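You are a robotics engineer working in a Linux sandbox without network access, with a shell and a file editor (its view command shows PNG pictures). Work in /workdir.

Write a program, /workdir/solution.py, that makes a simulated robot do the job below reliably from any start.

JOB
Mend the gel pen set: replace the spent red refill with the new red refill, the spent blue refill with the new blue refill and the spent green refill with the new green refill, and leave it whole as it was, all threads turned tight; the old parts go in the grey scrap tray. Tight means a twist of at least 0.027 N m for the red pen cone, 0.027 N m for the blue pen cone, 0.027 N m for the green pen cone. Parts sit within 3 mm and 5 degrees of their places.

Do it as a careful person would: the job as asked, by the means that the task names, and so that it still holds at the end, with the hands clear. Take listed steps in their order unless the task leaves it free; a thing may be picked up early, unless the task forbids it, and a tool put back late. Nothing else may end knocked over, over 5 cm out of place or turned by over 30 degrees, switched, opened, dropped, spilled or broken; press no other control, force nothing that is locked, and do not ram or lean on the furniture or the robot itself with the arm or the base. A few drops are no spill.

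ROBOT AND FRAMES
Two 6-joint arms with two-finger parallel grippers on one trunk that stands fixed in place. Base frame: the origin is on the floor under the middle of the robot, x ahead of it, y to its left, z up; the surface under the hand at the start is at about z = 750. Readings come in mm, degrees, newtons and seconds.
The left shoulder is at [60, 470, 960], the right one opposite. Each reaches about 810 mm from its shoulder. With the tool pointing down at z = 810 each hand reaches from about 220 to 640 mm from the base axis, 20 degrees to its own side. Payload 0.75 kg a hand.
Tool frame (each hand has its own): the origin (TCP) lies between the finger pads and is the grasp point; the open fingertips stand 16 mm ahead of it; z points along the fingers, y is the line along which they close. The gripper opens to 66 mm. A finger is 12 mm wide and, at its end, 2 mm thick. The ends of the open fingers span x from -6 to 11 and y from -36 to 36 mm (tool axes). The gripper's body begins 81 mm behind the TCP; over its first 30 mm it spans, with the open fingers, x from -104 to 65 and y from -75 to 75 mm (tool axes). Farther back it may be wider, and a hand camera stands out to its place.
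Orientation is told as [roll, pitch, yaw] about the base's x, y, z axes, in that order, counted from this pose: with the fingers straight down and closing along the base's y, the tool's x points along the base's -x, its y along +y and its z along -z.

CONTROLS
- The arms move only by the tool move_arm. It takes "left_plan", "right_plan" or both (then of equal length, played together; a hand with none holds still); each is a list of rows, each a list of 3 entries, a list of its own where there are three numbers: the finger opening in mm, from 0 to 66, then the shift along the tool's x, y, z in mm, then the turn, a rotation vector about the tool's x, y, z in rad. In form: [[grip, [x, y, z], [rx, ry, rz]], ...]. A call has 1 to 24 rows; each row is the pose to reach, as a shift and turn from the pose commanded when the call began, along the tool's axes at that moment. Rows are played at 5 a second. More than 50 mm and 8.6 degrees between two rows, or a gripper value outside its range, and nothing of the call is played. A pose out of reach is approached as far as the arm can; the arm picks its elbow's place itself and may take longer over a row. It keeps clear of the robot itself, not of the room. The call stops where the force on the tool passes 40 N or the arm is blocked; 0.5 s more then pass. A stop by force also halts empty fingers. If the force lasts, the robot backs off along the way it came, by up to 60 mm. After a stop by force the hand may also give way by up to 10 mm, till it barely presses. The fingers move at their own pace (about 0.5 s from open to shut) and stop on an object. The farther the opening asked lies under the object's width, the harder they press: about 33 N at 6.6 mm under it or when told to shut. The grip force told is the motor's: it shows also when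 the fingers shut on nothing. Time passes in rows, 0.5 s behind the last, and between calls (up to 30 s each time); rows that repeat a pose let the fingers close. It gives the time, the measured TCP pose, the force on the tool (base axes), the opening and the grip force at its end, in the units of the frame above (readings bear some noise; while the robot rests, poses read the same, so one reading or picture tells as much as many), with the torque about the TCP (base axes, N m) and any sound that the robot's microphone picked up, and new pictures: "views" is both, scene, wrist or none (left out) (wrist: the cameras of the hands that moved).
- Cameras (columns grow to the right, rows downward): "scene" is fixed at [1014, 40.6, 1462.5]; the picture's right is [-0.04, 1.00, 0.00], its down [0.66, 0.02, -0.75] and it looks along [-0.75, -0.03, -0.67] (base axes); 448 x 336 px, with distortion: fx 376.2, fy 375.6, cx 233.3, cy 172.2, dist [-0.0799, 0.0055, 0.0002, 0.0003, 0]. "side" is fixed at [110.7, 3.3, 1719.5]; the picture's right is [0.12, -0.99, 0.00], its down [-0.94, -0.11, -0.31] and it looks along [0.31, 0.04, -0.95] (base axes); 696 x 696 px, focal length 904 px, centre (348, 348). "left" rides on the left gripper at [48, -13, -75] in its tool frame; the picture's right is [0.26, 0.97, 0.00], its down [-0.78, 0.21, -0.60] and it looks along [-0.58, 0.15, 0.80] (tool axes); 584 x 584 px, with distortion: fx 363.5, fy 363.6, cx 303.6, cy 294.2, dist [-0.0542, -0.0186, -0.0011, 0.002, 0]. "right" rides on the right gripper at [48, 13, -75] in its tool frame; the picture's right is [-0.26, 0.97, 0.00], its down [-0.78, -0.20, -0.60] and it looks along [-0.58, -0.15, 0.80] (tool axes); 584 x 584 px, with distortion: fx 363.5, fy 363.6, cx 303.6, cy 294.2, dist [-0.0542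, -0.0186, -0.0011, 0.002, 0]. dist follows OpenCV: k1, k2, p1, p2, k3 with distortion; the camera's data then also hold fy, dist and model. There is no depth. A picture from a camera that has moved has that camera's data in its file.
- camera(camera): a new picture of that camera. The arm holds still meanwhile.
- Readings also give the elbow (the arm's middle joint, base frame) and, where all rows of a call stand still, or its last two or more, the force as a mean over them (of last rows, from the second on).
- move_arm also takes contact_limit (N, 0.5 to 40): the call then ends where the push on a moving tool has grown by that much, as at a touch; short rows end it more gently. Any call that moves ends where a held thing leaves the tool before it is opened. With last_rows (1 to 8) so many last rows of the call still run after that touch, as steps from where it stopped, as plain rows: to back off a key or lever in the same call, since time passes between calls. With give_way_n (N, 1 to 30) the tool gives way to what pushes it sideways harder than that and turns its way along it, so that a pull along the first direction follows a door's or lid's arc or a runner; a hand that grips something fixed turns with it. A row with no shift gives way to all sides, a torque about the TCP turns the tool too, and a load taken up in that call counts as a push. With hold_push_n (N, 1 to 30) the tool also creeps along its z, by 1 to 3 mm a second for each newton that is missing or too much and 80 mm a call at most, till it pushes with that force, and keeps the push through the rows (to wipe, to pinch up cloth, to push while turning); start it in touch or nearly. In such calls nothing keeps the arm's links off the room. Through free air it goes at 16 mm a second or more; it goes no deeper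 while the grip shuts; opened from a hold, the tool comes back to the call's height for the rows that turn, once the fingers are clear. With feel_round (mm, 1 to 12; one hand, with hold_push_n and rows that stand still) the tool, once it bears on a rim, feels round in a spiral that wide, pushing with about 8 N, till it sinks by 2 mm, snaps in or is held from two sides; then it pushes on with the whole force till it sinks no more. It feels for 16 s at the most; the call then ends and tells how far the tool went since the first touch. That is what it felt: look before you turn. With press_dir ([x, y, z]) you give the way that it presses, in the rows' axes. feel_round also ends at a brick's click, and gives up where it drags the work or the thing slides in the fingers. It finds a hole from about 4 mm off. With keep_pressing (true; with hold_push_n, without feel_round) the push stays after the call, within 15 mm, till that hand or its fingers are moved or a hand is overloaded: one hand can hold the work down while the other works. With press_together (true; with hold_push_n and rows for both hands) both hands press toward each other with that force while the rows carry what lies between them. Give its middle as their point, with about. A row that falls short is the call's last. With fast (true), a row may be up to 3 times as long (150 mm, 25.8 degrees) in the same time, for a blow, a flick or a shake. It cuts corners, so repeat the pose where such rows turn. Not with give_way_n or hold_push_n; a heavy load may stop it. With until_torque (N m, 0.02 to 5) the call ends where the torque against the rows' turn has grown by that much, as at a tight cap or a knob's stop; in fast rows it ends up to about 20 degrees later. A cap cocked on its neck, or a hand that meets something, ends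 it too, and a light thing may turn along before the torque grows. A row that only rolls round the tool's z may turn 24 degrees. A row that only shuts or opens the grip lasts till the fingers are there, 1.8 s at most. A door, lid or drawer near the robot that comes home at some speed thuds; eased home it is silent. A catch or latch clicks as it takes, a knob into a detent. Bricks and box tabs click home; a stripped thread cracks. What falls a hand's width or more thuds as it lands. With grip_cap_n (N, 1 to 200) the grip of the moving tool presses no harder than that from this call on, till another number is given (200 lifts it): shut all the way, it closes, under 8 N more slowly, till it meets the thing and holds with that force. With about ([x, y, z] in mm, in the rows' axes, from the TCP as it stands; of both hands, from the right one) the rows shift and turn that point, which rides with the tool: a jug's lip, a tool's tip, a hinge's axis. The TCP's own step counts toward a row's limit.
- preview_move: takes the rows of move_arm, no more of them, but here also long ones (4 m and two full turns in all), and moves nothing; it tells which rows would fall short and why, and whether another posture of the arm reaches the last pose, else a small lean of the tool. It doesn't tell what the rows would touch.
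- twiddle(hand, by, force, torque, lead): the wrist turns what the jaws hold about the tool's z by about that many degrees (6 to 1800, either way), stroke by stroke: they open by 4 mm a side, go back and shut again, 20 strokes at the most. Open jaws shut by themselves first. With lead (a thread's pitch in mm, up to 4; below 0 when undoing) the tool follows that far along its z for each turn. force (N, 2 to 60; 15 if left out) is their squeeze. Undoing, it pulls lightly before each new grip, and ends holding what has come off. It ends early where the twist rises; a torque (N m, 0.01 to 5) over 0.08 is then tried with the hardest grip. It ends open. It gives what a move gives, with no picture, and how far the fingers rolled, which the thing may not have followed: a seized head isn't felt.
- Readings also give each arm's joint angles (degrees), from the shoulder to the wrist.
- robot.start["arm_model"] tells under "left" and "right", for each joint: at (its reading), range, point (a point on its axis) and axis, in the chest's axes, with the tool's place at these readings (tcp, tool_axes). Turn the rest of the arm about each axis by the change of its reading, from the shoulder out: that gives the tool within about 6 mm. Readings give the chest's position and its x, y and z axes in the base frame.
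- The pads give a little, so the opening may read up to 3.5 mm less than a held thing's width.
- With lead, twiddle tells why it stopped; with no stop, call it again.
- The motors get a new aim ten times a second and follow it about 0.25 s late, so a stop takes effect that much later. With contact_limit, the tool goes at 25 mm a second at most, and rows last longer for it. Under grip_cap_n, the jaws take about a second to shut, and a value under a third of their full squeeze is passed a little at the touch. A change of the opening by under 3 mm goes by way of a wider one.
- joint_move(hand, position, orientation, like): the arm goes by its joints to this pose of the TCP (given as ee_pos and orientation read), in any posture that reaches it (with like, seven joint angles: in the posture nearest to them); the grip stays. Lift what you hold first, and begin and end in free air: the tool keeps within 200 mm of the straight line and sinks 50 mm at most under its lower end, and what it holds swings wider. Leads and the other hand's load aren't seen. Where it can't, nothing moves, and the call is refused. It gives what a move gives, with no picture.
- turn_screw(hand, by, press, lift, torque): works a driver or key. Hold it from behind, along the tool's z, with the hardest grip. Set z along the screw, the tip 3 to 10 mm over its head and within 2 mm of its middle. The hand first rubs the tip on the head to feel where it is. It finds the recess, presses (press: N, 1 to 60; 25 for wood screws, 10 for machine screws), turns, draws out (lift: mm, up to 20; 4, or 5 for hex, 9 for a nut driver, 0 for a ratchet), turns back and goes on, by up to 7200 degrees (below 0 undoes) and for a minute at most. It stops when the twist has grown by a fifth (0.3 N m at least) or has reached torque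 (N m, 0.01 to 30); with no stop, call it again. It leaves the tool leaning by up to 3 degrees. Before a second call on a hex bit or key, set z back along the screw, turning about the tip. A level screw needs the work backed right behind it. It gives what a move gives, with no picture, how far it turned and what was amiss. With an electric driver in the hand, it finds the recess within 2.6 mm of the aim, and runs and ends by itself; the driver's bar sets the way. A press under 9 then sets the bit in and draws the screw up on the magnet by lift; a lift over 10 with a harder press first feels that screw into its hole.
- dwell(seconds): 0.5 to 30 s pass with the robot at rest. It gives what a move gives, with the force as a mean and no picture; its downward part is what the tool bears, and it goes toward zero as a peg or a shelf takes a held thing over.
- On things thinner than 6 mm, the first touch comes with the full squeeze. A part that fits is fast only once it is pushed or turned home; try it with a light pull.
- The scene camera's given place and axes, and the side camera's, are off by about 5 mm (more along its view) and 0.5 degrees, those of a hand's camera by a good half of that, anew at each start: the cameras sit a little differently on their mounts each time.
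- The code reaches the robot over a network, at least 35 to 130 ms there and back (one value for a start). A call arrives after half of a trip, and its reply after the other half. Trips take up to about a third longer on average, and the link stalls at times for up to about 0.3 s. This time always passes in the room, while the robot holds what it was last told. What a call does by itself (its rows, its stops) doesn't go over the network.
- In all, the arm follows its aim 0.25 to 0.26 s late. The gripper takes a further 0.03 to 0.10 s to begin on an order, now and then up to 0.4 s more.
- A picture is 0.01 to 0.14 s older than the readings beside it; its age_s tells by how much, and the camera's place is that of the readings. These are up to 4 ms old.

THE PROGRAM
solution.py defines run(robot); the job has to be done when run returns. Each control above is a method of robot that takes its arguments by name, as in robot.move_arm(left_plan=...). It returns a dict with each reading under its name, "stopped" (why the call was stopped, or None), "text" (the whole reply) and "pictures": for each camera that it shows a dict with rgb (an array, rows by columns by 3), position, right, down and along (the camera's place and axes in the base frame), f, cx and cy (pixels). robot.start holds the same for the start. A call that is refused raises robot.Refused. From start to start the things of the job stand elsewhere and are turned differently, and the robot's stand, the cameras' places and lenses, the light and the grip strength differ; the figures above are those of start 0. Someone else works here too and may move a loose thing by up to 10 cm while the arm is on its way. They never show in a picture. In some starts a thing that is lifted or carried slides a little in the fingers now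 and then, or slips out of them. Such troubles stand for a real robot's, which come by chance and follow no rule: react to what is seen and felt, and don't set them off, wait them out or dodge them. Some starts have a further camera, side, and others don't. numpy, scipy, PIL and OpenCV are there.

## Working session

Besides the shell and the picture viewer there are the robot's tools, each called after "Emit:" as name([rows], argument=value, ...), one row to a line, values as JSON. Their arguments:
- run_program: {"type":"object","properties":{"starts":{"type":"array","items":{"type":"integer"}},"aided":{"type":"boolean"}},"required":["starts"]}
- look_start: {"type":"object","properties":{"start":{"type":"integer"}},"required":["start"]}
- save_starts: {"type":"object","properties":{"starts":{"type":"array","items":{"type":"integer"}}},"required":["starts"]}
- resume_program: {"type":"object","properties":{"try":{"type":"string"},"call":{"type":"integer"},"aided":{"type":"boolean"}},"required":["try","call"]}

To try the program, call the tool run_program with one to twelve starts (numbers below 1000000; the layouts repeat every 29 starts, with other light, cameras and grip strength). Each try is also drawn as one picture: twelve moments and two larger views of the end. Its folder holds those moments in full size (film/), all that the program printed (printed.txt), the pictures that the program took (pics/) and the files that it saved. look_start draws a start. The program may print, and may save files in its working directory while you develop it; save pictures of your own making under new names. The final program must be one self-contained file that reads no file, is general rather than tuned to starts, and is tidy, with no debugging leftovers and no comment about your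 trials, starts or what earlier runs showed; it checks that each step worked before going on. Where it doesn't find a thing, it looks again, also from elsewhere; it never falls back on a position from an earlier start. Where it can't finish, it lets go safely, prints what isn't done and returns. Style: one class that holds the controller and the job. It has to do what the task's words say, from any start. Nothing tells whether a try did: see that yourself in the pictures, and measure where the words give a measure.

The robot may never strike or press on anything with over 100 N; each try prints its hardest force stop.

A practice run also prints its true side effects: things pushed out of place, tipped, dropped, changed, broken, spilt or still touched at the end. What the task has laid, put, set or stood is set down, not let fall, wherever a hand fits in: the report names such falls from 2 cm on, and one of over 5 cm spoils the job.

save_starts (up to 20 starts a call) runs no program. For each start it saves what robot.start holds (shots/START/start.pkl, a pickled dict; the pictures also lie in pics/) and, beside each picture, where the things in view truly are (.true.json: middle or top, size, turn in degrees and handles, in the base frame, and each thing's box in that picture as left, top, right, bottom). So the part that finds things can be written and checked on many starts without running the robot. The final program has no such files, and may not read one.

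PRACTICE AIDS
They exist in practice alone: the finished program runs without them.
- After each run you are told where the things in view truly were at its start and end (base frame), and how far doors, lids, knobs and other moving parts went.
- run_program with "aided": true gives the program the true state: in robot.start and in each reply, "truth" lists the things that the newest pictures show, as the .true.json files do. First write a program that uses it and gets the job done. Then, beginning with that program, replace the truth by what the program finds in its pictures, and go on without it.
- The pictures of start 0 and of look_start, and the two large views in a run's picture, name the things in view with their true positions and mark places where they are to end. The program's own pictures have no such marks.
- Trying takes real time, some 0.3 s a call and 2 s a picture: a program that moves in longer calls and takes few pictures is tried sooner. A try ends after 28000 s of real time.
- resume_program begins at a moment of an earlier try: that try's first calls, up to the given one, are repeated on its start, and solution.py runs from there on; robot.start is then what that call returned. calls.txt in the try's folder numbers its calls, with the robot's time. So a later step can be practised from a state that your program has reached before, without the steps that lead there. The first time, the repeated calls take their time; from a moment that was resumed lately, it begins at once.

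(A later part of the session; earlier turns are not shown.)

View /workdir/m.png

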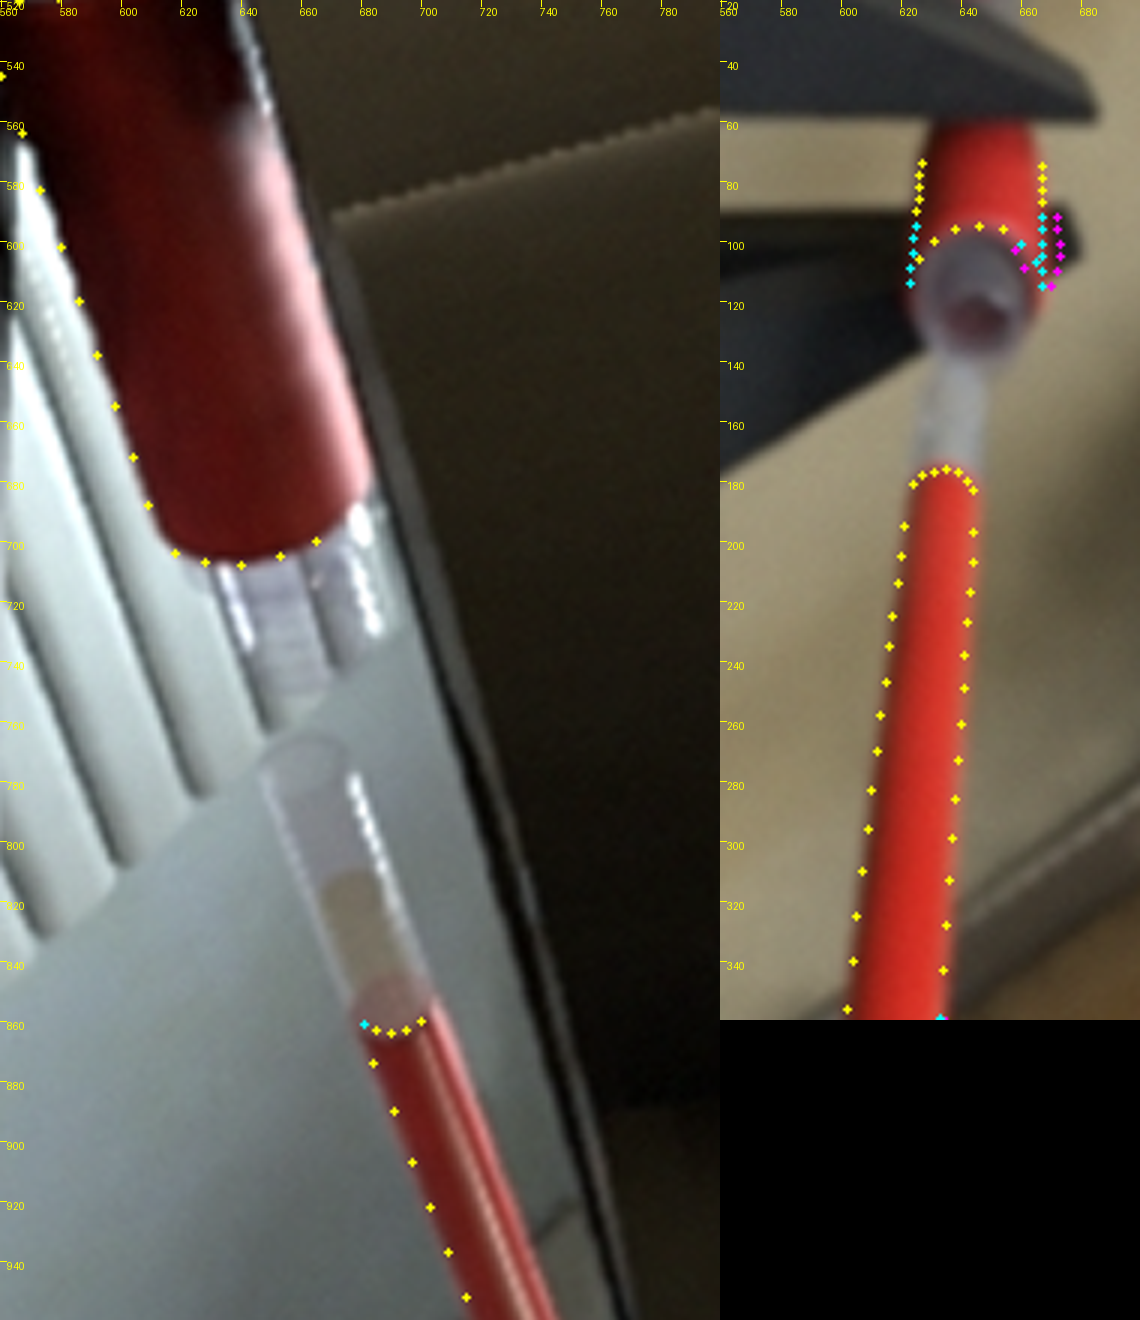

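```bash
cd /workdir && ls && wc -l *.py && cat core.py
```

```text
__pycache__
core.py
crop.py
dbg.py
dev.py
fing.py
fr.py
geo.py
job.py
kin.py
last.sh
lg.sh
m.png
m2.png
m_scene.png
m_side.png
mont.py
o_l.png
o_r.png
pics
plot.py
q.py
rect.py
runs
shots
solution.py
start0
t.py
tab.py
vis.py
  491 core.py
   14 crop.py
   60 dbg.py
   47 dev.py
   43 fing.py
   14 fr.py
   15 geo.py
  182 job.py
   22 kin.py
   12 mont.py
   12 plot.py
   27 q.py
   20 rect.py
   18 solution.py
   11 t.py
    8 tab.py
   59 vis.py
 1055 total
import cv2
import numpy as np
from scipy.spatial import ConvexHull
from scipy.spatial.transform import Rotation

COLOURS = ("red", "blue", "green")
CHANNEL = {"red": 0, "green": 1, "blue": 2}
VIVID = {"red": 0.35, "green": 0.22, "blue": 0.3}
HANDS = ("left", "right")
EX, EY, EZ = np.eye(3)
DOWN = np.diag([-1.0, 1.0, -1.0])
SHOULDER = {"left": np.array([60.0, 470.0, 960.0]), "right": np.array([60.0, -470.0, 960.0])}
UPPER_ARM, FOREARM, WRIST = np.array([59.55, 0.0, 300.0]), 300.0, 199.7
LAG_UP = np.radians([0.18, 0.55, 0.42, 0.12, 0.2, 0.25])
LAG_DOWN = np.radians([-0.12, -1.0, -0.3, -0.15, -0.2, -0.15])
READING_SIGN = {"left": np.array([-1, 1, 1, -1, 1, -1]), "right": np.ones(6)}
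FINGER = ConvexHull([[x, y, z] for z, xs, ys in ((16.5, (-1.5, 9), (0, 2.5)), (1.8, (-6.3, 12.5), (1.2, 9.5)), (-14, (-12, 15), (2.6, 17)),
                                               (-62, (-22, 20), (7, 40))) for x in xs for y in ys]).equations
HOLE = {"red": 70.0, "blue": 0.0, "green": -70.0}


def turn(vector):
    return Rotation.from_rotvec(vector).as_matrix()


def turn_of(matrix):
    return Rotation.from_matrix(matrix).as_rotvec()


def unit(v):
    return v / np.linalg.norm(v)


def skew(v):
    return np.array([[0, -v[2], v[1]], [v[2], 0, -v[0]], [-v[1], v[0], 0.0]])


def tool_axes(azimuth, tilt=0.0, roll=0.0):
    """Tool axes leaning by tilt from straight down toward azimuth, then rolled about the tool (degrees)."""
    return turn(EZ * np.radians(azimuth)) @ turn(-EY * np.radians(tilt)) @ DOWN @ turn(EZ * np.radians(roll))


def forward(hand, q):
    """Tool axes, tool place, and the joints' twists (velocity at the origin, spin) for joint angles q."""
    R, p, twists = np.eye(3), SHOULDER[hand], []
    for angle, axis, link in zip(q, (EZ, EY, EY, EZ, EY, EZ), (0 * EZ, UPPER_ARM, FOREARM * EZ, 0 * EZ, 0 * EZ, WRIST * EZ)):
        w = R @ axis
        twists.append(np.r_[skew(p) @ w, w])
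        k = skew(axis)
        R = R @ (np.eye(3) + np.sin(angle) * k + (1 - np.cos(angle)) * k @ k)
        p = p + R @ link
    return R, p, np.array(twists).T


def inverse(hand, R, p, near):
    """Joint angles nearest to near for a tool pose; the arm is stretched toward a pose that is too far."""
    w = p - R[:, 2] * WRIST - SHOULDER[hand]
    upper, offset = np.linalg.norm(UPPER_ARM), np.arctan2(UPPER_ARM[0], UPPER_ARM[2])
    bend = np.arccos(np.clip((w @ w - upper ** 2 - FOREARM ** 2) / (2 * upper * FOREARM), -1, 1))
    lean = np.arctan2(np.hypot(w[0], w[1]), w[2]) - np.arctan2(FOREARM * np.sin(bend), upper + FOREARM * np.cos(bend))
    arm = [np.arctan2(w[1], w[0]), lean - offset, bend + offset]
    M = (turn(EZ * arm[0]) @ turn(EY * (lean + bend))).T @ R
    options = []
    for s in (1, -1):
        q = np.r_[arm, np.arctan2(s * M[1, 2], s * M[0, 2]), s * np.arccos(np.clip(M[2, 2], -1, 1)), np.arctan2(s * M[2, 1], -s * M[2, 0])]
        options.append(near + (q - near + np.pi) % (2 * np.pi) - np.pi)
    return min(options, key=lambda q: np.abs(q - near).sum())


def posture(hand, R, p):
    """Joint angles for a tool pose with the wrist bent the usual way."""
    q = inverse(hand, R, p, np.zeros(6))
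    q = q if q[4] > 0 else q * [1, 1, 1, 1, -1, 1] + [0, 0, 0, np.pi, 0, np.pi]
    return (q + np.pi) % (2 * np.pi) - np.pi


def azimuth_of(v):
    return np.degrees(np.arctan2(v[1], v[0]))


def tint(rgb, colour):
    """How purely pixels show a colour; the orange of wood does not count as red."""
    k = CHANNEL[colour]
    excess = rgb[..., k] - np.maximum(rgb[..., (k + 1) % 3], rgb[..., (k + 2) % 3])
    if colour == "red":
        excess = np.maximum(excess - np.maximum(rgb[..., 1] - rgb[..., 2], 0), np.minimum(excess, 0))
    return np.maximum(excess, 0) / (rgb.max(-1) + 8.0)


def pixels(view, X):
    z = np.maximum(X[:, 2], 1e-3)
    x, y = X[:, 0] / z, X[:, 1] / z
    k1, k2, p1, p2, k3 = view["dist"]
    r2 = np.minimum(x * x + y * y, 2.0)
    k = 1 + k1 * r2 + k2 * r2 ** 2 + k3 * r2 ** 3
    return np.c_[x * k + 2 * p1 * x * y + p2 * (r2 + 2 * x * x), y * k + p1 * (r2 + 2 * y * y) + 2 * p2 * x * y] * view["f"] + view["c"]


def rays(view, u):
    K = np.array([[view["f"][0], 0, view["c"][0]], [0, view["f"][1], view["c"][1]], [0, 0, 1]])
    n = cv2.undistortPointsIter(np.array(u, float).reshape(-1, 1, 2), K, view["dist"], None, None, (3, 30, 1e-7)).reshape(-1, 2)
    return np.c_[n, np.ones(len(n))]


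def sample(image, u):
    return cv2.remap(image, u[..., 0].astype(np.float32), u[..., 1].astype(np.float32), cv2.INTER_LINEAR, borderMode=cv2.BORDER_REPLICATE)


def sides(eye, z0, r0, z1, r1, n):
    """Outline samples (point, tangent, outward) on both sides of a cone frustum about z, as seen from eye."""
    slope = (r1 - r0) / (z1 - z0)
    c = (r0 + slope * (eye[2] - z0)) / max(np.hypot(eye[0], eye[1]), 1e-6)
    if abs(c) > 0.9:
        return np.zeros((0, 9))
    k, rows = (np.arange(n) + 0.5) / n, []
    for a in np.arctan2(eye[1], eye[0]) + np.arccos(c) * np.array([1, -1]):
        e = np.array([np.cos(a), np.sin(a), 0])
        rows.append(np.c_[np.outer(r0 + (r1 - r0) * k, e) + np.outer(z0 + (z1 - z0) * k, EZ), np.tile(e * slope + EZ, (n, 1)), np.tile(e, (n, 1))])
    return np.vstack(rows)


def rim(eye, z, r, out, n, free=False):
    """Outline samples on the circle that ends a coloured stretch; out is +1 at its top, -1 at its foot, 0 for a flat ring."""
    half, k = np.arccos(min(r / max(np.hypot(eye[0], eye[1]), 1e-6), 1.0)), np.linspace(-1, 1, n)
    if out == 0:
        a = k * np.pi * (1 - 1 / n)
    elif free and (eye[2] - z) * out > 0:
        a = np.pi + k * (np.pi - half) * 0.8
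    else:
        a = k * half * 0.7
    a = a + np.arctan2(eye[1], eye[0])
    e = np.c_[np.cos(a), np.sin(a), 0 * a]
    return np.c_[e * r + z * EZ, -e[:, 1], e[:, 0], 0 * a, e if out == 0 else np.tile(out * EZ, (n, 1))]


def finger_outline(opening):
    rows = []
    for side in (1, -1):
        mirror, base = np.array([1.0, side, 1.0]), EY * opening / 2
        for a, b, out, n in (([6.8, 0, 15.9], [1.0, 0, 15.9], -EY, 8), ([-1.9, 0.3, 13.0], [-11.4, 2.85, -14.0], -EY, 14),
                             ([9.3, 3.75, 13.7], [11.7, 8.8, 1.8], EX + 0.3 * EZ, 12)):
            a, b = (a + base) * mirror, (b + base) * mirror
            rows.append(np.c_[np.linspace(a, b, n), np.tile(unit(b - a), (n, 1)), np.tile(out * mirror, (n, 1))])
    return np.vstack(rows)


def find_edges(view, u, normal, colour, reach):
    """Offsets along the normals (pixels) of the nearest edges that lead out of a colour (None: out of black)."""
    span = int(np.ceil(reach.max()))
    s = np.arange(-span - 3, span + 8.01, 0.5)
    line, along = u[:, None] + s[None, :, None] * normal[:, None], np.c_[-normal[:, 1], normal[:, 0]][:, None]
    rgb = sum(sample(view["rgb"], line + k * along) for k in (-1, 0, 1)) / 3
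    level = -np.log(rgb.max(-1) + 15) / 2 if colour is None else tint(rgb, colour)
    step = level[:, 4:-18] - level[:, 8:-14]
    if colour:
        step = step * (level[:, 2:-20] > VIVID[colour])
    away = np.abs(s[6:-16]) / reach[:, None]
    step = step * (away <= 1)
    k, i = (step * (1 - 0.4 * away)).argmax(1), np.arange(len(u))
    strong = step[i, k] > 0.12
    if colour:
        beyond = level[i[:, None], k[:, None] + np.arange(9, 19)] - level[i, k + 22][:, None]
        sheen = np.cumprod(beyond > 0.13, 1).sum(1) * (rgb[i, k + 9].max(1) > 1.1 * rgb[i, k + 2].max(1))
        k = k + np.where(sheen > 0, np.minimum(sheen + 2, 10), 0)
    window = rgb[i[:, None], k[:, None] + np.arange(13)]
    inside, outside = window[:, :2].mean(1), window[:, -2:].mean(1)
    if colour is None:
        window, telling = window - inside[:, None], outside - inside
    else:
        inside = inside / np.linalg.norm(inside, axis=1)[:, None].clip(1e-6)
        telling = outside - inside * (inside * outside).sum(1)[:, None]
    contrast = (telling ** 2).sum(1)
    share = np.clip((window * telling[:, None]).sum(2) / contrast[:, None].clip(1e-6), 0, 1)
    offset = s[k + 6] + 3 - 0.5 * (share[:, 1:-1].sum(1) + 0.5 * (share[:, 0] + share[:, -1]))
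    if colour:
        offset = np.where(sheen > 0, s[k + 6] + 0.25, offset)
    return offset, strong & ((contrast > 12 ** 2) | (colour is not None and sheen > 0))


class Core:
    def __init__(self, robot):
        self.robot = robot
        self.nodes, self.cov = {}, np.zeros((0, 0))
        self.arm = {}
        for h in HANDS:
            self.arm[h] = dict(q=np.zeros(6), grip=66.0, up=LAG_UP.copy(), down=LAG_DOWN.copy())
            self.add(h, None, None, None, np.radians([0.5, 0.5, 0.7, 1.5, 1.5, 3.0]))
        self.read(robot.start)
        for h in HANDS:
            self.arm[h]["aim"] = self.arm[h]["q"].copy()
        for name, picture in robot.start["pictures"].items():
            U, _, Vt = np.linalg.svd(np.array([picture["right"], picture["down"], picture["along"]], float).T)
            R, p = U @ Vt, np.array(picture["position"], float)
            if name in HANDS:
                Rh, ph = self.pose(name)
                self.add(name + " camera", name, Rh.T @ R, Rh.T @ (p - ph), self.spread(3.0, 0.3))
            else:
                self.add(name + " camera", None, R, p, self.spread(6.0, 0.5))

    # estimate
    @staticmethod
    def spread(mm, degrees):
        return np.r_[np.broadcast_to(mm, 3), np.radians(np.broadcast_to(degrees, 3))]

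    def add(self, name, parent, R, p, sigma):
        if name not in self.nodes:
            n = len(self.cov)
            self.nodes[name] = dict(at=slice(n, n + 6), dq=np.zeros(6))
            self.cov = np.pad(self.cov, (0, 6))
        node = self.nodes[name]
        node.update(parent=parent, R=R, p=p)
        self.cov[node["at"], :] = self.cov[:, node["at"]] = 0
        self.loosen(name, sigma)

    def loosen(self, name, sigma):
        at = self.nodes[name]["at"]
        self.cov[at, at] += np.diag(np.square(sigma))

    def attach(self, name, parent, sigma):
        R, p = self.relative(name, parent)
        self.add(name, parent, R, p, sigma)

    def locate(self, name):
        """Axes, place and state-to-twist matrix of a node. Its errors are shifts and turns along its own axes."""
        if name is None:
            return np.eye(3), np.zeros(3), np.zeros((6, len(self.cov)))
        node = self.nodes[name]
        R, p, J = self.locate(node["parent"])
        if name in HANDS:
            R, p, J[:, node["at"]] = forward(name, self.arm[name]["q"] + node["dq"])
        else:
            R, p = R @ node["R"], p + R @ node["p"]
            J[:, node["at"]] = np.block([[R, skew(p) @ R], [0 * R, R]])
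        return R, p, J

    def pose(self, name):
        return self.locate(name)[:2]

    def point(self, name, z):
        R, p = self.pose(name)
        return p + R[:, 2] * z

    def relative(self, name, frame):
        (R, p), (Rf, pf) = self.pose(name), self.pose(frame)
        return Rf.T @ R, Rf.T @ (p - pf)

    def shift_state(self, prior, x):
        for name, old in prior.items():
            node, d = self.nodes[name], x[old["at"]]
            if name in HANDS:
                node["dq"] = old["dq"] + d
            else:
                node["R"], node["p"] = old["R"] @ turn(d[3:]), old["p"] + old["R"] @ d[:3]

    def assume(self, name, z, direction, value, sigma):
        """Take in that the point at z along a node lies at value along a direction."""
        R, p, J = self.locate(name)
        at = p + R[:, 2] * z
        row = np.r_[direction, np.cross(at, direction)] @ J
        gain = self.cov @ row / (row @ self.cov @ row + sigma ** 2)
        self.shift_state({key: dict(node) for key, node in self.nodes.items()}, gain * (value - direction @ at))
        self.cov = self.cov - np.outer(gain, row @ self.cov)

    def outline(self, name, eye):
        """(colour, samples) of the outline of a node, in its own frame, for a camera at eye."""
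        if name in HANDS:
            return [(None, finger_outline(self.arm[name]["width"]))]
        if name == "stand":
            return [(c, rim(eye - y * EY, 0, 12.8, 0, 28) + np.r_[y * EY, np.zeros(6)]) for c, y in HOLE.items()]
        colour, kind = name.split()
        if kind == "barrel":
            rows = [sides(eye, 80.6, 5.37, 110.7, 5.37, 10), rim(eye, 80.6, 5.37, -1, 7), rim(eye, 110.7, 5.37, 1, 7)]
            if self.nodes[name]["parent"] != "stand":
                rows += [sides(eye, 1, 4.6, 7, 4.6, 4), rim(eye, 0, 4.6, -1, 7)]
        elif kind == "refill":
            low = 40 if self.nodes[name]["parent"] is None else 19.2
            rows = [sides(eye, low + 2, 2.45, 110, 2.45, 20), sides(eye, 113, 1.7, 117, 1.7, 2), rim(eye, 117.5, 1.7, 1, 3), rim(eye, low, 2.45, -1, 7)]
        elif kind == "spent":
            rows = [sides(eye, 113, 1.7, 117, 1.7, 3), rim(eye, 117.5, 1.7, 1, 3)]
        elif kind == "cap":
            rows = [sides(eye, 31, 5.7, 36, 5.7, 4), rim(eye, 31, 5.7, -1, 7), rim(eye, 37, 5.2, 1, 9, True)]
        elif kind == "cone":
            rows = [sides(eye, 0.5, 4.8, 7, 4.8, 5), sides(eye, 9, 4.45, 18.5, 1.9, 7), rim(eye, 0, 4.8, -1, 9)]
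        return [(colour, np.vstack(rows))]

    def hidden(self, eye, points):
        """Which points lie behind a finger as seen from eye."""
        behind = np.zeros(len(points), bool)
        for hand in HANDS:
            R, p = self.pose(hand)
            for side in (1, -1):
                axes = R * [1, side, 1]
                start = FINGER[:, :3] @ ((eye - p) @ axes - EY * self.arm[hand]["width"] / 2) + FINGER[:, 3] - 0.3
                rate = (points - eye) @ axes @ FINGER[:, :3].T + 1e-9
                behind |= np.where(rate < 0, -start / rate, 0).max(1) < np.where(rate > 0, -start / rate, 1).min(1).clip(max=1)
        return behind

    def measure(self, view, name, limit):
        """Compare one node's outline with a picture: state rows, offsets in pixels, which were found, normals, pixels."""
        (Rc, pc, Jc), (R, p, J) = self.locate(view["camera"]), self.locate(name)
        out = [(np.zeros((0, len(self.cov))), np.zeros(0), np.zeros(0, bool), np.zeros((0, 2)), np.zeros((0, 2)))]
        for colour, samples in self.outline(name, R.T @ (pc - p)):
            world = samples[:, :3] @ R.T + p
            X, M = (world - pc) @ Rc, R.T @ Rc
            u = pixels(view, X)
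            keep = (X[:, 2] > 20) & (np.abs(X[:, :2]).max(1) < 1.1 * X[:, 2]) & (u > 4).all(1) & (u < np.array(view["rgb"].shape[1::-1]) - 5).all(1)
            if colour:
                keep &= ~self.hidden(pc, world)
            if not keep.any():
                continue
            world, X, u, samples = world[keep], X[keep], u[keep], samples[keep]
            along, outward = (pixels(view, X + 0.05 * samples[:, k:k + 3] @ M) - u for k in (3, 6))
            normal = np.c_[along[:, 1], -along[:, 0]]
            normal *= (np.sign((normal * outward).sum(1)) / np.linalg.norm(normal, axis=1).clip(1e-9))[:, None]
            g = np.stack([((pixels(view, X + 0.01 * e) - u) * normal).sum(1) * 100 for e in Rc], 1)
            rows = np.c_[g, np.cross(world, g)] @ (J - Jc)
            reach = np.minimum(3 * np.sqrt(((rows @ self.cov) * rows).sum(1).clip(0)) + 3, limit)
            out.append((rows, *find_edges(view, u, normal, colour, reach), normal, u))
        return [np.concatenate(part) for part in zip(*out)]

    def fit(self, sights):
        """Refine the estimate from (view, names) pairs; tell for each view and name how many outline samples agree.

        Each outline may also seem a little swollen and shifted in its picture."""
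        prior, n = {name: dict(node) for name, node in self.nodes.items()}, len(self.cov)
        pairs = [(view, name) for view, names in sights for name in names]
        cov = np.diag(np.r_[np.zeros(n), np.tile([0.5, 0.25, 0.25], len(pairs)) ** 2])
        cov[:n, :n], x = self.cov, np.zeros(len(cov))
        for limit in (30, 20, 12, 7, 4, 3, 3):
            seen, blocks = [self.measure(view, name, limit) for view, name in pairs], []
            for k, (rows, offset, found, normal, _) in enumerate(seen):
                blocks.append(np.c_[rows, np.zeros((len(rows), 3 * len(pairs))), offset + rows @ x[:n]])
                blocks[k][:, n + 3 * k:n + 3 * k + 3] = np.c_[np.ones(len(rows)), normal]
                blocks[k] = blocks[k][found]
            rows, offsets = np.vstack(blocks)[:, :-1], np.vstack(blocks)[:, -1]
            used = np.abs(rows).sum(0) > 0
            rows = rows[:, used]
            for scale in np.array([1, 0.5, 0.3, 0.25]) * limit:
                weight = 1 / (1 + ((offsets - rows @ x[used]) / scale) ** 2) ** 2 / max(0.7, limit / 6) ** 2
                information = (rows.T * weight) @ rows
                gain = cov[:, used] @ np.linalg.inv(np.eye(used.sum()) + information @ cov[np.ix_(used, used)])
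                x = gain @ (rows.T @ (weight * offsets))
            self.shift_state(prior, x)
        cov = (cov - gain @ information @ cov[used])[:n, :n]
        self.cov = (cov + cov.T) / 2
        self.seen = [(view, name, m, x[n + 3 * k]) for k, ((view, name), m) in enumerate(zip(pairs, seen))]
        agree = {}
        for (_, name), block in zip(pairs, blocks):
            agree[name] = agree.get(name, 0) + int((np.abs(block[:, -1] - block[:, :-1] @ x) < 1.0).sum())
        return agree

    def view(self, camera, reply=None):
        picture = (reply or self.read(self.robot.camera(camera=camera)))["pictures"][camera]
        return dict(camera=camera + " camera", rgb=np.asarray(picture["rgb"], np.float32), dist=np.array(picture.get("dist", [0] * 5), float),
                    f=np.array([picture["f"], picture.get("fy", picture["f"])]), c=np.array([picture["cx"], picture["cy"]]))

    # arms
    def read(self, reply):
        self.reply = reply
        for h in HANDS:
            if h + "_ee_pos" in reply:
                arm = self.arm[h]
                R = Rotation.from_euler("xyz", reply[h + "_orientation"], degrees=True).as_matrix() @ DOWN
                joints = np.radians(reply[h + "_joint angles"])[[0, 1, 3, 4, 5, 6]] * READING_SIGN[h]
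                q = inverse(h, R, np.array(reply[h + "_ee_pos"], float), joints)
                moved = np.abs(q - arm["q"]).max() if arm["q"].any() else 0.0
                self.loosen(h, np.radians([0.3, 0.3, 0.4, 0.7, 0.7, 0.7]) * np.sqrt(min(0.01 + moved, 1.0)))
                arm.update(q=q, width=reply[h + "_width"], force=np.array(reply[h + "_force"]))
        return reply

    def play(self, hand, aims, grip=None, **options):
        """Command joint angles, a row each, with one opening for all rows or one for each."""
        arm = self.arm[hand]
        grips = np.broadcast_to(arm["grip"] if grip is None else grip, len(aims))
        for k in range(0, len(aims), 24):
            R0, p0, _ = forward(hand, arm["aim"])
            rows = []
            for arm["aim"], arm["grip"] in zip(aims[k:k + 24], grips[k:]):
                R, p, _ = forward(hand, arm["aim"])
                rows.append([float(arm["grip"]), (R0.T @ (p - p0)).tolist(), turn_of(R0.T @ R).tolist()])
            self.read(self.robot.move_arm(**{hand + "_plan": rows}, **options))
            if self.reply["stopped"]:
                arm["aim"] = arm["q"].copy()
                break
        return self.reply

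    def grip(self, hand, opening, **options):
        self.play(hand, [self.arm[hand]["aim"]], opening, **options)
        return self.arm[hand]["width"]

    def slack(self, hand):
        """The lead of the command at which the joints neither rise nor creep down."""
        return 0.57 * self.arm[hand]["up"] + 0.43 * self.arm[hand]["down"]

    def learn(self, hand, error):
        """Correct the leads by how far the joints have stayed off their goals."""
        arm = self.arm[hand]
        offset = np.clip(arm["up"] - LAG_UP + error, -0.035, 0.035)
        arm["up"], arm["down"] = LAG_UP + offset, LAG_DOWN + offset

    def follow(self, hand, path, learn=True, **options):
        """Lead the joints along a path of true angles, commanding ahead of each by its friction."""
        arm = self.arm[hand]
        aims, last, way = [], arm["q"], np.zeros(6)
        for q in np.array(path) - self.nodes[hand]["dq"]:
            going = np.abs(q - last) > np.radians(0.05)
            way, last = np.where(going, np.sign(q - last), way), np.where(going, q, last)
            aims.append(last + np.select([way > 0, way < 0], [arm["up"], arm["down"]], self.slack(hand)))
        self.play(hand, self.spaced(hand, aims), **options)
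        if learn and not self.reply["stopped"]:
            self.learn(hand, 0.85 * (last - arm["q"]) * np.abs(way))

    def spaced(self, hand, aims):
        """The aims, with rows put in where one would step too far."""
        out, last = [], self.arm[hand]["aim"]
        for q in aims:
            (R0, p0, _), (R, p, _) = forward(hand, last), forward(hand, q)
            n = int(max(np.linalg.norm(p - p0) / 44, np.degrees(np.linalg.norm(turn_of(R0.T @ R))) / 7.6)) + 1
            out += list(np.linspace(last, q, n + 1)[1:])
            last = q
        return out

    def joints(self, hand):
        return self.arm[hand]["q"] + self.nodes[hand]["dq"]

    def line(self, hand, q, R, p, step=25.0):
        """Joint angles that lead the tool from the posture q straight to a pose."""
        R0, p0, _ = forward(hand, q)
        spin, path = turn_of(R @ R0.T), [q]
        n = int(max(np.linalg.norm(p - p0) / step, np.degrees(np.linalg.norm(spin)) / 6)) + 1
        for k in np.arange(1, n + 1) / n:
            path.append(inverse(hand, turn(spin * k) @ R0, p0 + (p - p0) * k, path[-1]))
        return path[1:]

    def move(self, hand, R, *places, step=30.0, **options):
        path = [self.joints(hand)]
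        for p in places:
            path += self.line(hand, path[-1], R, p, step)
        self.follow(hand, path[1:], **options)

    def swing(self, hand, R, p, **options):
        """Change the posture by turning the wrist joints evenly while the tool point goes straight."""
        q0, goal = self.joints(hand), posture(hand, R, p)
        p0, path = forward(hand, q0)[1], []
        n = int(max(np.linalg.norm(p - p0) / 35, np.degrees(np.abs(goal - q0).max()) / 6)) + 1
        for k in np.arange(1, n + 1) / n:
            q = q0 + (goal - q0) * k
            for _ in range(4):
                _, at, twists = forward(hand, q)
                J = (twists[:3] - skew(at) @ twists[3:])[:, :3]
                q[:3] += J.T @ np.linalg.solve(J @ J.T + 400 * np.eye(3), p0 + (p - p0) * k - at)
            path.append(q)
        self.follow(hand, path, **options)

    def steer(self, hand, local, goal, tolerance=(0.9, 0.9, 1.5), tries=8):
        """Bring a point that rides with the tool to goal in small steps, with the joints that stick least.

        The tolerances lie along the pads, across them, and upward."""
        arm, tolerance = self.arm[hand], np.array(tolerance)
        for attempt in range(tries + 1):
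            R, p, twists = forward(hand, self.joints(hand))
            at, across = p + R @ local, unit(R[:, 1] * [1, 1, 0])
            axes = np.array([np.cross(across, EZ), across, EZ])
            miss = axes @ (goal - at)
            if (np.abs(miss) < tolerance).all() or attempt == tries:
                return (np.abs(miss) < 2 * tolerance).all()
            if np.hypot(*miss[:2]) > 4 or abs(miss[2]) > tolerance[2] + 0.5:
                self.move(hand, R, p + goal - at)
                continue
            J = axes @ (twists[:3] - skew(at) @ twists[3:]) / tolerance[:, None]
            ease = np.array([0.15, 0.0, 0.2, 1.0, 1.0, 20.0 if abs(miss[1]) < 1.5 and abs(local[0]) > 15 else 1.0]) ** 2
            wanted = miss / tolerance * (np.abs(miss) > 0.7 * tolerance)
            step = 0.9 * ease * (J.T @ np.linalg.solve((J * ease) @ J.T + np.diag([300, 300, 3000]), wanted))
            way = np.sign(step) * (np.linalg.norm(J * step, axis=0) > 0.25)
            goal_q = arm["q"] + step * np.abs(way)
            self.play(hand, [goal_q + np.select([way > 0, way < 0], [arm["up"], arm["down"]], self.slack(hand))])
            self.learn(hand, 0.6 * (goal_q - arm["q"]))

    def relax(self, hand):
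        """The command that keeps a free arm where it is."""
        return self.arm[hand]["q"] + self.slack(hand)

    def set_down(self, hand, R, p, most=14.0):
        """Lower the tool to p and on in small steps until something bears it."""
        self.move(hand, R, p + 4 * EZ, step=8)
        free = self.arm[hand]["force"][2]
        for depth in np.arange(1.0, most, 2.0):
            self.move(hand, R, p - depth * EZ, step=6, learn=False)
            if self.pose(hand)[1][2] - p[2] + depth > 3.0 or self.arm[hand]["force"][2] > free + 4:
                return True
        return False
```

```bash
cd /workdir && cat job.py && cat dbg.py
```

```text
from core import *

SIDE = {"left": 1, "right": -1}
BOARD = 759.0
PADS = np.array([3.0, 0, 7.0])
TIPS = np.array([2.0, 0, 14.0])
UPRIGHT = tool_axes(92)
WOUND = tool_axes(92, 0, 300)
HOLDING = tool_axes(45, 82)


class Job(Core):
    def look(self, hands, names):
        if self.standing:
            self.assume(self.standing, 0, EZ, BOARD, 0.3)
        return self.fit([(self.view(h), list(names) + ([h] if self.arm[h]["width"] > 60 else [])) for h in hands])

    def landmarks(self):
        return ["stand"] + [c + k for c in COLOURS for k in (" barrel", " cap")]

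    def rest(self, hand, grip=None):
        self.swing(hand, tool_axes(-SIDE[hand] * 60), np.array([300.0, SIDE[hand] * 300.0, 1030.0]), grip=grip)

    def take(self, hand, name, height, force):
        """Shut the fingers on a part at a height along it; from now on it rides with the hand."""
        self.play(hand, [self.relax(hand)], 0, grip_cap_n=force)
        R, p = self.relative(name, hand)
        at = (p + R[:, 2] * height) * [1, 0, 1]
        R = turn(np.cross(R[:, 2], unit(R[:, 2] * [1, 0, 1]))) @ R
        self.add(name, hand, R, at - R[:, 2] * height, self.spread(1.0, [1.0, 1.0, 0]))
        return self.arm[hand]["width"]

    def carrying(self, hand, name, R, foot, axis=EZ):
        """The tool pose near the axes R that puts a held part's foot at a place and its axis along a direction."""
        Rp, pp = self.relative(name, hand)
        R = turn(np.cross((R @ Rp)[:, 2], axis)) @ R
        return R, foot - R @ pp

    def level(self, p):
        """Axes of the right tool for gripping an upright thing at p from the side."""
        return tool_axes(azimuth_of(p - SHOULDER["right"]) - 23, 82)

    def grip_barrel(self, colour):
        barrel = colour + " barrel"
        R = self.level(self.point(barrel, 82))
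        back = unit(R[:, 2] * [-1, -1, 0])
        self.swing("right", R, self.point(barrel, 82) + back * 70 + 110 * EZ, grip=26)
        self.move("right", R, self.point(barrel, 92) + back * 70, self.point(barrel, 92) + back * 45)
        self.look(["right"], self.landmarks())
        self.move("right", R, self.point(barrel, 82) - R @ PADS, step=15)
        self.look(["right"], self.landmarks())
        self.steer("right", PADS, self.point(barrel, 82), (1.5, 0.9, 1.5))
        self.take("right", barrel, 82, 200)

    def to_work(self, colour):
        barrel = colour + " barrel"
        R, p = self.pose("right")
        self.move("right", R, p + 50 * EZ, step=12)
        self.move("right", R, p + 50 * EZ - 75 * EX)
        R, p = self.carrying("right", barrel, HOLDING, self.work)
        self.move("right", R, p + 55 * EZ, p + 12 * EZ)
        self.look(["right"], [barrel])
        self.stand_firm(colour)

    def stand_firm(self, colour):
        barrel = colour + " barrel"
        self.set_down("right", *self.carrying("right", barrel, HOLDING, self.work))
        self.loosen(barrel, self.spread(0.3, [0.3, 0.3, 0]))
        self.standing = barrel

    def come_over(self, R, name, height, names):
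        """Bring the open left fingertips from above round an upright part, to a height along it."""
        self.look(["left"], names)
        self.move("left", R, self.point(name, height + 14) - R @ TIPS, self.point(name, height + 1) - R @ TIPS, step=12)
        self.look(["left", "right"], names)
        self.steer("left", TIPS, self.point(name, height))

    def park(self, name, spot):
        p = self.pose("left")[1]
        R, at = self.carrying("left", name, UPRIGHT, spot)
        self.move("left", R, np.r_[at[:2], p[2]], at + 18 * EZ)
        self.look(["left"], [name])
        R, at = self.carrying("left", name, UPRIGHT, spot)
        self.set_down("left", R, at)
        self.add(name, None, np.eye(3), np.r_[self.pose(name)[1][:2], BOARD], self.spread([1.5, 1.5, 0.3], 0))
        self.play("left", [self.relax("left")], 22)
        self.move("left", R, at + 40 * EZ)
        self.look(["left"], [name])
        self.move("left", R, np.r_[at[:2], 935])

    def roll(self, degrees, grip, rise=0.0, **options):
        """Roll the left wrist about the line through the fingertips' grip point; the fingers move first."""
        path = [self.relax("left")]
        R0, p0, _ = forward("left", path[0])
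        n = int(np.ceil(abs(degrees) / 23))
        for k in np.arange(1, n + 1) / n:
            R = R0 @ turn(np.radians(degrees) * k * EZ)
            path.append(inverse("left", R, p0 + (R0 - R) @ TIPS + rise * k * EZ, path[-1]))
        self.play("left", path, grip, **options)

    def watch(self, p):
        """Hold the left camera where it sees a place by the stand."""
        self.swing("left", tool_axes(-60, 25), p + [-45, 105, 150], grip=66)

    def put_back(self, colour):
        barrel = colour + " barrel"
        hole = self.point("stand", 0) + self.pose("stand")[0][:, 1] * HOLE[colour]
        R, p = self.pose("right")
        self.standing = None
        self.move("right", R, p + 62 * EZ)
        R, p = self.carrying("right", barrel, self.level(hole), hole)
        self.move("right", R, p + 18 * EZ - 75 * EX, p + 18 * EZ)
        self.watch(hole)
        self.look(["left", "right"], self.landmarks())
        for height in (5, -12):
            hole = self.point("stand", 0) + self.pose("stand")[0][:, 1] * HOLE[colour]
            R, p = self.carrying("right", barrel, self.level(hole), hole)
            self.move("right", R, p + height * EZ, step=5, learn=height > 0)
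            self.look(["left"], self.landmarks())
            if height > 0:
                self.steer("right", self.relative(barrel, "right")[1], hole + 4 * EZ, (0.7, 0.7, 2.0))
        self.set_down("right", R, p - 37 * EZ)
        self.look(["left"], self.landmarks())
        self.play("right", [self.relax("right")], 20)
        self.add(barrel, "stand", np.eye(3), np.array([0, HOLE[colour], -37.0]), self.spread([0.7, 0.7, 0.1], [1.0, 1.0, 0]))
        self.look(["left", "right"], self.landmarks())

    def draw_spent(self, colour):
        barrel, spent = colour + " barrel", colour + " spent"
        self.add(spent, barrel, np.eye(3), 8 * EZ, self.spread(0.2, 0))
        R, local = self.level(self.point(barrel, 0)), np.array([4.0, 0, 12.0])
        self.move("right", R, self.point(spent, 120) - R @ local, step=15)
        self.look(["left", "right"], self.landmarks() + [spent])
        self.steer("right", local, self.point(spent, 120), (1.5, 1.0, 1.0))
        self.take("right", spent, 120, 200)
        self.look(["left", "right"], self.landmarks() + [spent])
        R, p = self.pose("right")
        self.move("right", R, p + 20 * EZ, step=5)
        self.look(["left"], self.landmarks() + [spent])
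        self.move("right", R, p + 128 * EZ, step=12)
        self.look(["left"], self.landmarks() + [spent])

    def scrap(self, colour):
        spent = colour + " spent"
        Rt, pt = self.pose("tray")
        along = Rt[:, 0] * np.sign(Rt[:, 0] @ (pt - SHOULDER["right"]))
        foot = pt - 64 * along + Rt[:, 1] * HOLE[colour] * 0.25 + 12 * EZ
        R, p = self.carrying("right", spent, tool_axes(azimuth_of(along)), foot, along)
        Rn, pn = self.pose("right")
        self.move("right", Rn, pn + 25 * EZ - 70 * EX)
        self.swing("right", R, p + 200 * EZ)
        self.view("right")
        self.move("right", R, p + 30 * EZ)
        self.move("right", R, p, step=10)
        self.grip("right", 14)
        self.move("right", R, p + 180 * EZ)
        self.view("right")

    def fetch_refill(self, colour):
        refill, local = colour + " refill", np.array([4.0, 0, 12.0])
        R = tool_axes(azimuth_of(self.point(refill, 0) - SHOULDER["left"]), 15)
        self.swing("left", R, self.point(refill, 185) - R @ local, grip=18)
        self.look(["left"], [c + " refill" for c in COLOURS])
        self.move("left", R, self.point(refill, 135) - R @ local)
        self.look(["left"], [c + " refill" for c in COLOURS])
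        self.move("left", R, self.point(refill, 109.5) - R @ local, step=10)
        self.look(["left"], [refill])
        self.steer("left", local, self.point(refill, 109))
        self.take("left", refill, 109, 200)
        R, p = self.pose("left")
        self.move("left", R, p + 45 * EZ, step=10)
        self.move("left", R, p + 140 * EZ)
        self.loosen(refill, self.spread(0.5, [1.5, 1.5, 0]))
        self.look(["left"], [refill])

    def over_neck(self, colour):
        refill, barrel = colour + " refill", colour + " barrel"
        R0 = tool_axes(azimuth_of(self.work - SHOULDER["left"]), 15)
        for height in (140, 126):
            R, p = self.carrying("left", refill, R0, self.point(barrel, height), self.pose(barrel)[0][:, 2])
            self.move("left", R, p, step=30 if height > 130 else 6)
            self.look(["left", "right"], [refill, barrel])
import numpy as np, cv2, pickle, time, sys
from PIL import Image
from core import *
np.set_printoptions(precision=2,suppress=True,linewidth=220)
LOG=open('log.txt','w',buffering=1) if '/runs/' in __import__('os').getcwd() else sys.stdout
def log(*a): print(*a,file=LOG)
def node_of(k):
    w=k.split()
    return w[1]+' spent' if w[0]=='spent' else w[1]+' refill' if w[0]=='new' else 'tray' if 'tray' in k else 'stand' if k=='pen stand' else k.replace(' pen','')
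SAVE=True
def overlay(s,view):
    im=cv2.resize(np.clip(view['rgb']*1.4,0,255).astype(np.uint8),None,fx=2,fy=2,interpolation=cv2.INTER_CUBIC)
    for v,name,(rows,off,found,nrm,u),dil in s.seen:
        if v is view:
            for uu,o,f,n in zip(u,off,found,nrm):
                cv2.circle(im,tuple(np.int32(uu*2+1)),1,(255,255,0) if f and abs(o-dil)<1 else (0,255,255),-1)
                if f and abs(o-dil)>=1: cv2.circle(im,tuple(np.int32((uu+o*n)*2+1)),1,(255,0,255),-1)
    return Image.fromarray(im)
def summary(s):
    return ' '.join(f"{v['camera'][0].upper()}:{name[0]+name.split()[-1][:4] if ' ' in name else name[:4]} {int((m[2]&(abs(m[1]-dil)<1)).sum())}/{len(m[1])}" for v,name,m,dil in s.seen if len(m[1])>3)
class Counter:
    def __init__(s,r): s.r=r; s.n=0; s.start=r.start; s.Refused=r.Refused
    def __getattr__(s,k):
        def f(**a):
            out=getattr(s.r,k)(**a); s.n+=1; return out
        return f
class Dbg:
    nfit=0
    def mark(s,label):
        log('MARK',label,'call',s.robot.n)
        d={k:v for k,v in s.__dict__.items() if k not in('robot','seen')}; d['reply']={k:v for k,v in s.reply.items() if k!='pictures'}
        pickle.dump((d,s.robot.n),open(f'state_{label}.pkl','wb'))
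    @classmethod
    def resume(c,robot,run,label):
        s=c.__new__(c); d,n=pickle.load(open(f'/workdir/runs/{run}/state_{label}.pkl','rb')); s.__dict__.update(d); s.robot=Counter(robot); s.robot.n=n; return s
    def fit(s,sights):
        s.nfit+=1
        if SAVE: pickle.dump(({k:v for k,v in s.__dict__.items() if k not in('robot','seen','reply')},[({**v,'rgb':v['rgb'].astype(np.uint8)},n) for v,n in sights],s.reply.get('truth')),open(f'fit{s.nfit:03d}.pkl','wb'))
        a=super().fit(sights)
        for view,_ in sights: overlay(s,view).save(f"fit{s.nfit:03d}_{view['camera'].split()[0]}.jpg",quality=85)
        log(f'  fit{s.nfit:03d}',summary(s))
        s.tr(*[k for k in s.__dict__.get('focus',[]) if node_of(k) in a])
        return a
    def tr(s,*keys):
        for t in s.reply.get('truth') or []:
            if any(k in t['name'] for k in keys):
                n=node_of(t['name']); e=''
                if n in s.nodes:
                    R,p=s.pose(n); e=f"est mid {(p+R[:,2]*dict(barrel=60.5,cone=9.7,cap=18.5,spent=64,refill=64).get(n.split()[-1],0)).round(1)} tilt {np.degrees(R[:2,2]).round(1)}"
                log('     TRUE',n,t.get('centre',t.get('top')),'y',t['yaw'],'t',t.get('tilt'),e)
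    def show(s,h,tag=''):
        a=s.arm[h];r=s.reply;R,p=s.pose(h)
        log(f"{s.robot.n:3d} {tag:7s}{h[0]} t{r['t']:6.1f} p",p.round(1),'lag',np.degrees(a['aim']-a['q']).round(1),'F',a['force'],'Tz',r[h+'_ft_torque'][2],'w',a['width'],r.get(h+'_grip_force'),(r['stopped'] or '')[:70],
              {k:v for k,v in r.items() if k.replace('left_','').replace('right_','') not in ('t','ee_pos','orientation','force','ft_torque','width','grip_force','joint angles','elbow','chest position','chest axes','stopped','text','pictures','truth','mean force') and 'allow' not in k and 'stop' not in k} or '')
    def play(s,h,*a,**k):
        r=super().play(h,*a,**k); f=sys._getframe(1)
        while f.f_code.co_name in('follow',): f=f.f_back
        s.show(h,f.f_code.co_name); return r
    def steer(s,h,local,goal,*a,**k):
        r=super().steer(h,local,goal,*a,**k); R,p=s.pose(h); log('    miss',(goal-p-R@local).round(1),'tilt',np.degrees(R[:2,2]).round(1)); return r
```

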